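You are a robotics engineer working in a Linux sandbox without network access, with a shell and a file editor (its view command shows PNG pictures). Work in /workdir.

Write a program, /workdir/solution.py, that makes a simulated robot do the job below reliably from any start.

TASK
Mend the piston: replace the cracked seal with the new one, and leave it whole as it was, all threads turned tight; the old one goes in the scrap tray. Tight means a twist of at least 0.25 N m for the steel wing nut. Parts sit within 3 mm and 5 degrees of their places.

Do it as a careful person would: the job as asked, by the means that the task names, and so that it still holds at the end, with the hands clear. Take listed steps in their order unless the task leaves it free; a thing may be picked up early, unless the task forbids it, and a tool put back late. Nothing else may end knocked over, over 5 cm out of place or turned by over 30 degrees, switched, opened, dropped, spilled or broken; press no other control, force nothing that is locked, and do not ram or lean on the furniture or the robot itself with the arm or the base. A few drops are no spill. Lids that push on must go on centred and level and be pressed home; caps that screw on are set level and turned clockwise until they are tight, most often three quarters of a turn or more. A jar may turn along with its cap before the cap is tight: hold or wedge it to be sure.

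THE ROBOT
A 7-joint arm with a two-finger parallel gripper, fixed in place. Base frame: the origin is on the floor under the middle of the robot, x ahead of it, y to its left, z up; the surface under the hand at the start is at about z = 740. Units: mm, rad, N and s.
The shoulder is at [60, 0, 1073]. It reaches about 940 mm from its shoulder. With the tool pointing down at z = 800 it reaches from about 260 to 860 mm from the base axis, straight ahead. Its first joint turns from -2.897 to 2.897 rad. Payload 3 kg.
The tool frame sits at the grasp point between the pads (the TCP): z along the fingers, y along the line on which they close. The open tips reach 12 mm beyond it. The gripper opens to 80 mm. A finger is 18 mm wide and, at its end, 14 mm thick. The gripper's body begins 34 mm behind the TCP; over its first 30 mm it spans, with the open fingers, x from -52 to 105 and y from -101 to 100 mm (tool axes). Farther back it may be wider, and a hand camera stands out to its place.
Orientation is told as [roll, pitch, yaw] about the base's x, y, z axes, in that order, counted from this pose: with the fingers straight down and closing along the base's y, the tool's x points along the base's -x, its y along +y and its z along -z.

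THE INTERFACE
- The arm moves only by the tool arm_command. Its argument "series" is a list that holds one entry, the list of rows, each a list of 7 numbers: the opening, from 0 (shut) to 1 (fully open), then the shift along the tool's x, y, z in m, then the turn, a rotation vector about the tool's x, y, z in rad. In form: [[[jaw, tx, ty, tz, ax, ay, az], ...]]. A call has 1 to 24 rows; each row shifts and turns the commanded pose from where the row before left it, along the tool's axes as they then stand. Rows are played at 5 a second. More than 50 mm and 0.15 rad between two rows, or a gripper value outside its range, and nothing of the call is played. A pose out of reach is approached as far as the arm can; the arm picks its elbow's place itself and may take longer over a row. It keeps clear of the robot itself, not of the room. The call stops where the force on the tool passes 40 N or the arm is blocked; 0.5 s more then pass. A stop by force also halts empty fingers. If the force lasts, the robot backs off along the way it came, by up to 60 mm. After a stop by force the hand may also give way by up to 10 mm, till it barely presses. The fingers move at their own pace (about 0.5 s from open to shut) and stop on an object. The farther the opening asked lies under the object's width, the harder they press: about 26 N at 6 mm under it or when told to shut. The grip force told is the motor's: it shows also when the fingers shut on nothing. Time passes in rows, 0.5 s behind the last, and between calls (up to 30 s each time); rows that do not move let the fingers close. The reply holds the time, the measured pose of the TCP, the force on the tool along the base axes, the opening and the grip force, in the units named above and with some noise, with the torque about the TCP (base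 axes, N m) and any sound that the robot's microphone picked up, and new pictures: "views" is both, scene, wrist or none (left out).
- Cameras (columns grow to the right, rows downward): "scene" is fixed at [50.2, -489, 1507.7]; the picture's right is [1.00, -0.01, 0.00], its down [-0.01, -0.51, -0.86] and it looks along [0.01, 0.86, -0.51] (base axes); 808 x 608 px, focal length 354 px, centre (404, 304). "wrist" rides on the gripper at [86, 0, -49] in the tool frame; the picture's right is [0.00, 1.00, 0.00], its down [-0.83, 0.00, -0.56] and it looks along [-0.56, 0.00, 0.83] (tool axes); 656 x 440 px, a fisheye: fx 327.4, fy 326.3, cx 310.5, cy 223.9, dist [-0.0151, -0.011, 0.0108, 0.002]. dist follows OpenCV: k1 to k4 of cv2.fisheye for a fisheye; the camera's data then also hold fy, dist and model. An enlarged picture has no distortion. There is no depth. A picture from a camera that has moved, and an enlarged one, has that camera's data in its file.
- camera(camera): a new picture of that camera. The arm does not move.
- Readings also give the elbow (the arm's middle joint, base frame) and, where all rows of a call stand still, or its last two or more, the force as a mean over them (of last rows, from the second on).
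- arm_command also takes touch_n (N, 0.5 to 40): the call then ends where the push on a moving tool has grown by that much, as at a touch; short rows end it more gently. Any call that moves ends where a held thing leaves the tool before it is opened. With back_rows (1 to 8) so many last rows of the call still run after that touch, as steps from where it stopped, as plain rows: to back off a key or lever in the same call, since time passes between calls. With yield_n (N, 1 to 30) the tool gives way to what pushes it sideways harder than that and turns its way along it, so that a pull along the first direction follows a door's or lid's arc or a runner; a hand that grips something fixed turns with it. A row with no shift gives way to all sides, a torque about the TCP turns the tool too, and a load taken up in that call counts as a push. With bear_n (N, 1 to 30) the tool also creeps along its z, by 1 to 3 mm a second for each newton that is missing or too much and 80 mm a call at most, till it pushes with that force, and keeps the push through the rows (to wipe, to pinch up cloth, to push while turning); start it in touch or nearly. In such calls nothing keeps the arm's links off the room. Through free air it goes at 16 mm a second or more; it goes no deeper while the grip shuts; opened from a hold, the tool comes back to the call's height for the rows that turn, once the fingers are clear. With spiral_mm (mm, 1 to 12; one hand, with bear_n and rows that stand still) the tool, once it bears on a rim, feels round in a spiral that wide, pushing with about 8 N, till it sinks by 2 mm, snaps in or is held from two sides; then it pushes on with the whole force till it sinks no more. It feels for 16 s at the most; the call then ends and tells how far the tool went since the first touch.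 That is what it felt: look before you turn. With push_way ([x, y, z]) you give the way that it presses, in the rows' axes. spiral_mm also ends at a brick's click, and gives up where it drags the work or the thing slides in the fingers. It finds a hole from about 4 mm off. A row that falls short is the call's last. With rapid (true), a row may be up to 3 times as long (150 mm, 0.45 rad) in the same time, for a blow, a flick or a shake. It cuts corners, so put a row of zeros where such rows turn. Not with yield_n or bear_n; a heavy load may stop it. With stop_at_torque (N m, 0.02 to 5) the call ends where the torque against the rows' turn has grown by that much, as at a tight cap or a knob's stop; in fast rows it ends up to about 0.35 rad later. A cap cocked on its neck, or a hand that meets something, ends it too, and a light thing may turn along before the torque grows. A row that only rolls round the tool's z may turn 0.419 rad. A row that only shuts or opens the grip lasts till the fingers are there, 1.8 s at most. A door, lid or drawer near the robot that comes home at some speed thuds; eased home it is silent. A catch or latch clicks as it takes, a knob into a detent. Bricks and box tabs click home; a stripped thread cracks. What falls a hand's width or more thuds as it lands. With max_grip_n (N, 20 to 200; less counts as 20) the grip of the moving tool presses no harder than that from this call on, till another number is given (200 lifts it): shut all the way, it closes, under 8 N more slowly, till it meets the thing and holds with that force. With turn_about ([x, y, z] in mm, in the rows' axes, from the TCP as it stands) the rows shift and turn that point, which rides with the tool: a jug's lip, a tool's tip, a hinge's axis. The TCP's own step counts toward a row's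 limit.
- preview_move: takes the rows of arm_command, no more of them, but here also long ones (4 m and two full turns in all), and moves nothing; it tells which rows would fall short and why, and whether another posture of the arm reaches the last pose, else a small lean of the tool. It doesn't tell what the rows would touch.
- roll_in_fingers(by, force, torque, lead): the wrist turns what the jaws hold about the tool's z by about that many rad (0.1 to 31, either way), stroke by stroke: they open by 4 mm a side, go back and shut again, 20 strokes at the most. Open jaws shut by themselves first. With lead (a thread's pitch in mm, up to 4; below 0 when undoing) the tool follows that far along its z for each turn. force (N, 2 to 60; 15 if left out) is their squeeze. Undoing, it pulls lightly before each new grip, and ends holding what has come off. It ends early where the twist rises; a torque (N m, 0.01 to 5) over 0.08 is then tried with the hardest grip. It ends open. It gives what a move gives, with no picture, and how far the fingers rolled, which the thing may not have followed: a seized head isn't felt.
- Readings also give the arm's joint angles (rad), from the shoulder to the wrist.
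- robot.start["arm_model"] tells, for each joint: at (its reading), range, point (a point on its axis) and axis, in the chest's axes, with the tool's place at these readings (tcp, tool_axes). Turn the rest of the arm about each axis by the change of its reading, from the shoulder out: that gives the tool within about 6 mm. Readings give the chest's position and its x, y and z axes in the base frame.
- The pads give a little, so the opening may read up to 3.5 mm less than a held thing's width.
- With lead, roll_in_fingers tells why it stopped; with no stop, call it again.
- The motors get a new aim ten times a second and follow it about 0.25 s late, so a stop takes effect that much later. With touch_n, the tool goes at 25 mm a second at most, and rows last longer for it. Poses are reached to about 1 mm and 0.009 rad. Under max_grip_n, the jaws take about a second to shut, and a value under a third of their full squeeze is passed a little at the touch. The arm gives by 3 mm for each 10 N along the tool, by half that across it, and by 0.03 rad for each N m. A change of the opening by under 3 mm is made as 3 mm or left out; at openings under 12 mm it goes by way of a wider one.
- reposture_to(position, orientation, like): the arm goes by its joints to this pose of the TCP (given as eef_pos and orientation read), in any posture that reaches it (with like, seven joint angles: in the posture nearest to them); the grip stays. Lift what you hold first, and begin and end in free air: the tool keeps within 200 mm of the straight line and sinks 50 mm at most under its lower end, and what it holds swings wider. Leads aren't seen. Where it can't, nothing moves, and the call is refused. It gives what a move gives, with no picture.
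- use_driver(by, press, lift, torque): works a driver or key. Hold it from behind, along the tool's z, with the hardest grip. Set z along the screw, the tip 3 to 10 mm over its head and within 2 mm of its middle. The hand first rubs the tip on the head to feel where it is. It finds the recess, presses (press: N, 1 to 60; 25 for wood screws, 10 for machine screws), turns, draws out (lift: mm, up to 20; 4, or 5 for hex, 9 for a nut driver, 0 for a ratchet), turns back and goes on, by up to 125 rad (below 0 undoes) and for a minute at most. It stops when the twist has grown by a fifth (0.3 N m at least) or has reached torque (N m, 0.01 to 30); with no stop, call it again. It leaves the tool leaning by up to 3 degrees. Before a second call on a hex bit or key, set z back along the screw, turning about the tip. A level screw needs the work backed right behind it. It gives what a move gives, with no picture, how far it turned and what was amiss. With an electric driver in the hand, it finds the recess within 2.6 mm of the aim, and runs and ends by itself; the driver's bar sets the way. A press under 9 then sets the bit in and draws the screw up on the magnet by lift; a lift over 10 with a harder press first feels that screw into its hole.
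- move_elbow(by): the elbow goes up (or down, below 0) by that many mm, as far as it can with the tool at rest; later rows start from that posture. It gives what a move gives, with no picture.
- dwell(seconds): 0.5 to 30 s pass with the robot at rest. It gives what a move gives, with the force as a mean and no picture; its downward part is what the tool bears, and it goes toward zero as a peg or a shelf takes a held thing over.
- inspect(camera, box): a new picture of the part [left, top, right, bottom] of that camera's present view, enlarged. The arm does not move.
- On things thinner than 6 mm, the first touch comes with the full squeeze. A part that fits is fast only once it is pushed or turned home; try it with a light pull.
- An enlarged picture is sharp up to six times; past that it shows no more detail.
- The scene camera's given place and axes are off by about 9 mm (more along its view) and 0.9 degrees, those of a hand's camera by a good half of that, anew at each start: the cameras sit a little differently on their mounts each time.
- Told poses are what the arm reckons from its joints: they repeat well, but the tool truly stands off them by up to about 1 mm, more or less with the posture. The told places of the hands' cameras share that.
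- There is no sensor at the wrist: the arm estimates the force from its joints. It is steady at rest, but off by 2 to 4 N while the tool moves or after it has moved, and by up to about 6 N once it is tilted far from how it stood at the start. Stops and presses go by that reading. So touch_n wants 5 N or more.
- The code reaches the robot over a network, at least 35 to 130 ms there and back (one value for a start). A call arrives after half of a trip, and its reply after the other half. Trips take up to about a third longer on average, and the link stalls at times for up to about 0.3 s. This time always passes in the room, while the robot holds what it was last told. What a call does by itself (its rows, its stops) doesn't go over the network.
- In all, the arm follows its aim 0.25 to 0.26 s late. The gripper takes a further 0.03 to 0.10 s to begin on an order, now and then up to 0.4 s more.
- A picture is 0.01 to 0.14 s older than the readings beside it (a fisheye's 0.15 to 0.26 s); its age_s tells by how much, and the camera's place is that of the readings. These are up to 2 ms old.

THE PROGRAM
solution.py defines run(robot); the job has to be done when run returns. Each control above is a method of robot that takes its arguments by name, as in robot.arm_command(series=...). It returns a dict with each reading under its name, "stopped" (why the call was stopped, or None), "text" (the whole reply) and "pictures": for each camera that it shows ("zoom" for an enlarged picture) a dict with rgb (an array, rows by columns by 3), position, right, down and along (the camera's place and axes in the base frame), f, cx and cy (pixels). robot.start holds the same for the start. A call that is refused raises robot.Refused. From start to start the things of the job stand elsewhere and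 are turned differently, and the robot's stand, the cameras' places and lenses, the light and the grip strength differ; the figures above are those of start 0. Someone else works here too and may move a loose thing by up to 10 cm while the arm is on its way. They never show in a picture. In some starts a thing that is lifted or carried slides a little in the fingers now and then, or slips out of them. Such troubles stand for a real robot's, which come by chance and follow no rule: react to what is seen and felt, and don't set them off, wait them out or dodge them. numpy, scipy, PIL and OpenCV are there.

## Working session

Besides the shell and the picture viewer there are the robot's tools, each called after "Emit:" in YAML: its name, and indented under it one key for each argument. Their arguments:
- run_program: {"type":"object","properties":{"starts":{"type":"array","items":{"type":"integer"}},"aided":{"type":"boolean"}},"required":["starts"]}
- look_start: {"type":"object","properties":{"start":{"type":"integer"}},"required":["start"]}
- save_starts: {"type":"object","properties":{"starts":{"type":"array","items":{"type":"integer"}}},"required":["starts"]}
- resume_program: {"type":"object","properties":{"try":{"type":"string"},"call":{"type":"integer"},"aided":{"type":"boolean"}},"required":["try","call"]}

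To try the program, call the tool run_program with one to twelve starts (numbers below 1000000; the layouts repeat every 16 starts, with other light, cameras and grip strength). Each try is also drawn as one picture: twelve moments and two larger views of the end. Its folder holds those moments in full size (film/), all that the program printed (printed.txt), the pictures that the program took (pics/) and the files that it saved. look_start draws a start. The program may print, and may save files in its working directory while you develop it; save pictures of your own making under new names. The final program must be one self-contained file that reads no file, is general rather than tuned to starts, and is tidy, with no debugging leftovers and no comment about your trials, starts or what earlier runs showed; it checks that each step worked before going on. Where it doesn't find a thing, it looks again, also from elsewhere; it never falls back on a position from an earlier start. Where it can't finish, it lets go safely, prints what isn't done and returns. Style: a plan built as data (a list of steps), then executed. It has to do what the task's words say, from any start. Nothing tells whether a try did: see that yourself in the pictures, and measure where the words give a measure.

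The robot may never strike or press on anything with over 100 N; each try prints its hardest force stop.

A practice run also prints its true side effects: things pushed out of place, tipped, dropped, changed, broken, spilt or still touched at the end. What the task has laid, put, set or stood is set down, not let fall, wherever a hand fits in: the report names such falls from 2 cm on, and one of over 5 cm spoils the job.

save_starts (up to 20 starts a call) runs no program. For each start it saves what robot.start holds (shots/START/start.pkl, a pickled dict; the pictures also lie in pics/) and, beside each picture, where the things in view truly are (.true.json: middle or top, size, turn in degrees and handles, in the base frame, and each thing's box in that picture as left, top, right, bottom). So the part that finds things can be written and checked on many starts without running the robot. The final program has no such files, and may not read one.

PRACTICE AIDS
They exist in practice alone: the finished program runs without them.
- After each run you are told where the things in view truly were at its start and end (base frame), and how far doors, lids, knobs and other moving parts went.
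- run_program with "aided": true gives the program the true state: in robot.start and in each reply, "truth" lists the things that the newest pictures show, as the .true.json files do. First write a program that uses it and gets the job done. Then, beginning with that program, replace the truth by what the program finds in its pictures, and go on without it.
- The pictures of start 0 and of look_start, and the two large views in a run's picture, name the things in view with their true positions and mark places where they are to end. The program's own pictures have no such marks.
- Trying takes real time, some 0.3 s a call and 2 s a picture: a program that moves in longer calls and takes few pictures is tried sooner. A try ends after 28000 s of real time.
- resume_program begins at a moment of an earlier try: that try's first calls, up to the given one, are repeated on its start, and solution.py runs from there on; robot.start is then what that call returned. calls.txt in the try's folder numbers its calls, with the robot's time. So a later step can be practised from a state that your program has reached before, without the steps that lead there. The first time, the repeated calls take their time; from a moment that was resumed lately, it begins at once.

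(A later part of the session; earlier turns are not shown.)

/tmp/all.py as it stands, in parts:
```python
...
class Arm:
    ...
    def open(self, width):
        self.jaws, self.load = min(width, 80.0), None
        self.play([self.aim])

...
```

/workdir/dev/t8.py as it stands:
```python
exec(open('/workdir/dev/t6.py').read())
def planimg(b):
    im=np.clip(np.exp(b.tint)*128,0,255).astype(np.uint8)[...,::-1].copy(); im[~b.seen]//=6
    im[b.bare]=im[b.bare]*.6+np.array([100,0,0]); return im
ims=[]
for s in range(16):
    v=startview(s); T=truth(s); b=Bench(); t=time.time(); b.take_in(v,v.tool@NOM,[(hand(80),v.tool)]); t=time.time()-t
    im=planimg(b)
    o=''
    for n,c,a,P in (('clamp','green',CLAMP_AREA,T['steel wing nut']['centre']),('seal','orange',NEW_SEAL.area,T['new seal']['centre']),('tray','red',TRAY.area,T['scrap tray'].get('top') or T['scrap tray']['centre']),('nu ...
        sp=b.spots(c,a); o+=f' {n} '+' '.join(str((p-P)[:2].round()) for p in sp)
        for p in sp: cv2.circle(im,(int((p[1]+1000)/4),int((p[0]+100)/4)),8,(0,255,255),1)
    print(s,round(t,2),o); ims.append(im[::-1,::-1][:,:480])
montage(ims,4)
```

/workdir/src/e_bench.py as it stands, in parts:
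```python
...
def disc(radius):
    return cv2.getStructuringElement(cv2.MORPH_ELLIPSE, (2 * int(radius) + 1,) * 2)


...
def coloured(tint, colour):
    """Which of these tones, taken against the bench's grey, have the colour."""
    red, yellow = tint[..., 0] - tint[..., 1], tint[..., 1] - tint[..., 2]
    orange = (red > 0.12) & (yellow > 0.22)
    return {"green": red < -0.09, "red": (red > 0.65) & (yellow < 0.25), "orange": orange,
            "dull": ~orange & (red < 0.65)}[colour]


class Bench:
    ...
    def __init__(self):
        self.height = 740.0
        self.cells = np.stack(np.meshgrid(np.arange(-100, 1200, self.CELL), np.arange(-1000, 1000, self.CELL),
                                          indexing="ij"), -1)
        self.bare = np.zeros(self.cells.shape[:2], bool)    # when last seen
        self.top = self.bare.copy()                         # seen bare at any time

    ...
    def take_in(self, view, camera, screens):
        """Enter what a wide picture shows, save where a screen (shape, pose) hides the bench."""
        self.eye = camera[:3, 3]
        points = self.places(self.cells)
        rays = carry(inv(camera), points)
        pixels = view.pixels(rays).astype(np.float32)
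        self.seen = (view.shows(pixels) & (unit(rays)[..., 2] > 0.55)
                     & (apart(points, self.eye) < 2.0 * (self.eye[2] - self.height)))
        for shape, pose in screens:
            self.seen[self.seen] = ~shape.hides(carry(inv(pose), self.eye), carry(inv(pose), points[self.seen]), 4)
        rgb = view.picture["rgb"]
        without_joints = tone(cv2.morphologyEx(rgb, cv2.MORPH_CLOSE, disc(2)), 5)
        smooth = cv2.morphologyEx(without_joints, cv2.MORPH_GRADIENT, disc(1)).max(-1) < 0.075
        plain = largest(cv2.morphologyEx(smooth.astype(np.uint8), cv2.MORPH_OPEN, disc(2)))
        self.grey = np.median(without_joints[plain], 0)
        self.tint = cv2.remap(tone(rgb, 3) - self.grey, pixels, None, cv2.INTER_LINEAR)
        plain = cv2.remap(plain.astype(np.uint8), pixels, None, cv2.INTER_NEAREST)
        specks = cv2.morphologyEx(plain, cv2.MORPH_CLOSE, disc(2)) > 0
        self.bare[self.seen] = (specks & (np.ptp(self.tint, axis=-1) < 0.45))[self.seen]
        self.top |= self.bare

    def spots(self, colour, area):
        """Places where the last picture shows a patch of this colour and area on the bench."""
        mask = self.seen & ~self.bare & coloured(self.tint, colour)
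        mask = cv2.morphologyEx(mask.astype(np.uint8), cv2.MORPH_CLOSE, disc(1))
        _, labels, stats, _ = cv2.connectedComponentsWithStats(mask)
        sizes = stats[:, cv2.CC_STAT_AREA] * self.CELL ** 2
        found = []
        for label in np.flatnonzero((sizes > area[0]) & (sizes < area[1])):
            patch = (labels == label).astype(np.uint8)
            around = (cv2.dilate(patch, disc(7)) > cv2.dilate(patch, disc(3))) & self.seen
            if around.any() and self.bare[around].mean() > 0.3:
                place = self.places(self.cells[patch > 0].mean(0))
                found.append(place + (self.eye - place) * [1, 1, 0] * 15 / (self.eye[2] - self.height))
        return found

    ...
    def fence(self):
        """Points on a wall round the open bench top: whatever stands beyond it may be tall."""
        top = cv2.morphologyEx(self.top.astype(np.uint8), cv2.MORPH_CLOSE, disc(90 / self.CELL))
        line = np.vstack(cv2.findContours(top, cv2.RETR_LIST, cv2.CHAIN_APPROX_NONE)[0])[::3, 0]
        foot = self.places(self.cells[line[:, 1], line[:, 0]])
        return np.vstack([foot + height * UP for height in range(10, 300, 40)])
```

View /tmp/v.png

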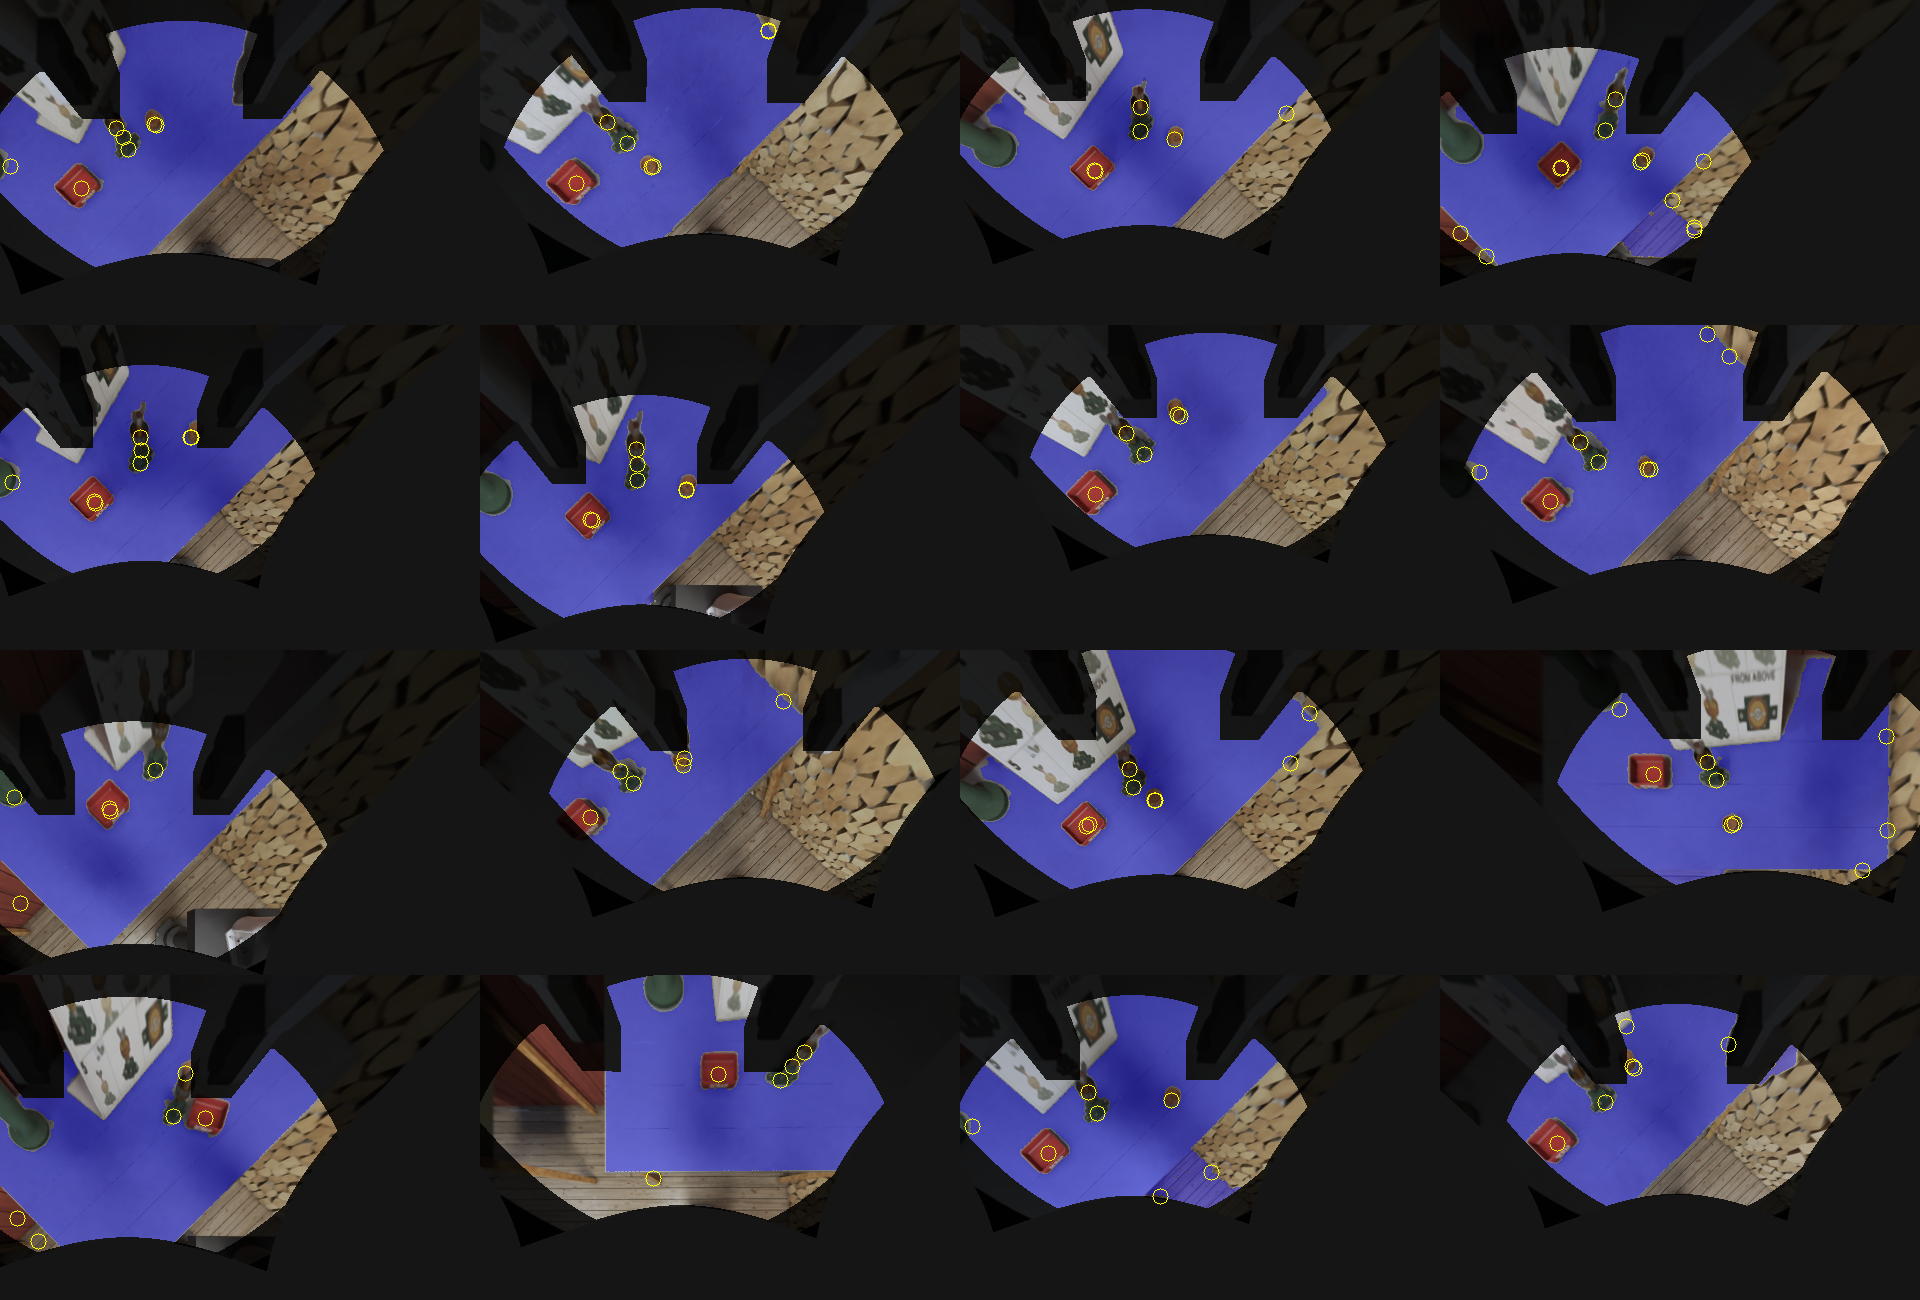

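```bash
cd /workdir; python3 - <<'E'
s=open('src/e_bench.py').read()
s=s.replace('''        smooth = cv2.morphologyEx(without_joints, cv2.MORPH_GRADIENT, disc(1)).max(-1) < 0.075
''','''        warmth = cv2.blur(without_joints[..., 0] - without_joints[..., 2], (3, 3))
        smooth = ((cv2.morphologyEx(without_joints, cv2.MORPH_GRADIENT, disc(1)).max(-1) < 0.075)
                  & (cv2.morphologyEx(warmth, cv2.MORPH_GRADIENT, disc(3)) < 0.085))
''')
s=s.replace('''        self.top |= self.bare
''','''        self.top = cv2.morphologyEx(self.top | self.bare, cv2.MORPH_CLOSE, disc(90 / self.CELL))
''')
s=s.replace('''        self.top = self.bare.copy()                         # seen bare at any time''','''        self.top = self.bare.astype(np.uint8)               # seen bare at any time, with the small things on it''')
s=s.replace('''        mask = self.seen & ~self.bare & coloured(self.tint, colour)
        mask = cv2.morphologyEx(mask.astype(np.uint8), cv2.MORPH_CLOSE, disc(1))
''','''        mask = coloured(self.tint, colour).astype(np.uint8)
        if colour == "dull":
            mask = cv2.erode(mask, disc(5))
        mask = cv2.morphologyEx(mask & self.seen & ~self.bare, cv2.MORPH_CLOSE, disc(1))
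''')
s=s.replace("if around.any() and self.bare[around].mean() > 0.3:","if around.any() and self.bare[around].mean() > 0.3 and self.top[patch > 0].mean() > 0.5:")
s=s.replace('''        top = cv2.morphologyEx(self.top.astype(np.uint8), cv2.MORPH_CLOSE, disc(90 / self.CELL))
        line = np.vstack(cv2.findContours(top,''','''        line = np.vstack(cv2.findContours(self.top,''')
open('src/e_bench.py','w').write(s)
E
python3 dev/t8.py
```

```text
0 0.19  clamp [-18.   4.] seal [-66. 131.] [-16.   7.] [-30. 159.] tray [-6. 10.] nut [533. 959.]
1 0.15  clamp [5. 2.] seal [7. 1.] [187. 178.] tray [13. 21.] nut [503. 525.]
2 0.15  clamp [-17.   8.] seal [-7.  7.] [118. 146.] tray [-4.  8.] nut [846. 259.]
3 0.14  clamp [-16.   0.] seal [-8.  1.] [237. 110.] tray [ 5. -4.] nut [765. 352.] [873. 280.]
4 0.15  clamp [-87. 504.] [-12.  -7.] seal [-61. 205.] [-11.   4.] [ -7. 209.] tray [ 6. -6.] nut [826. 442.]
5 0.14  clamp [-8. -6.] seal [-7. -5.] [ 92. 193.] [155. 196.] tray [7. 0.] nut [781. 376.]
6 0.15  clamp [-10.  -5.] seal [-81. 205.] [-5. -3.] tray [-1.  4.] nut 
7 0.17  clamp [-6. -7.] seal [ 1. -2.] tray [5. 1.] nut [442. 499.] [529. 463.] [1154.  -53.]
8 0.15  clamp [-9.  5.] seal  tray [5. 4.] nut 
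9 0.15  clamp [-27. -24.] seal [-29. -15.] tray  nut [553. 485.] [772. 238.] [848. 155.]
10 0.18  clamp [-9.  2.] seal [ 2. -1.] [127.  98.] tray [8. 5.] nut [640. 303.]
11 0.14  clamp [-3. -5.] seal [ 8. -3.] [258.  95.] tray [12. -4.] nut [731. 237.]
12 0.15  clamp [-23.   3.] seal  tray  nut 
13 0.14  clamp [-3. -2.] seal  tray [12. -4.] nut 
14 0.13  clamp [-12.   5.] seal [-10.   3.] [-21. 312.] [ 22. 333.] tray [-2. 15.] nut [595. 950.]
15 0.12  clamp [-5.  1.] seal  tray [3. 8.] nut 
```

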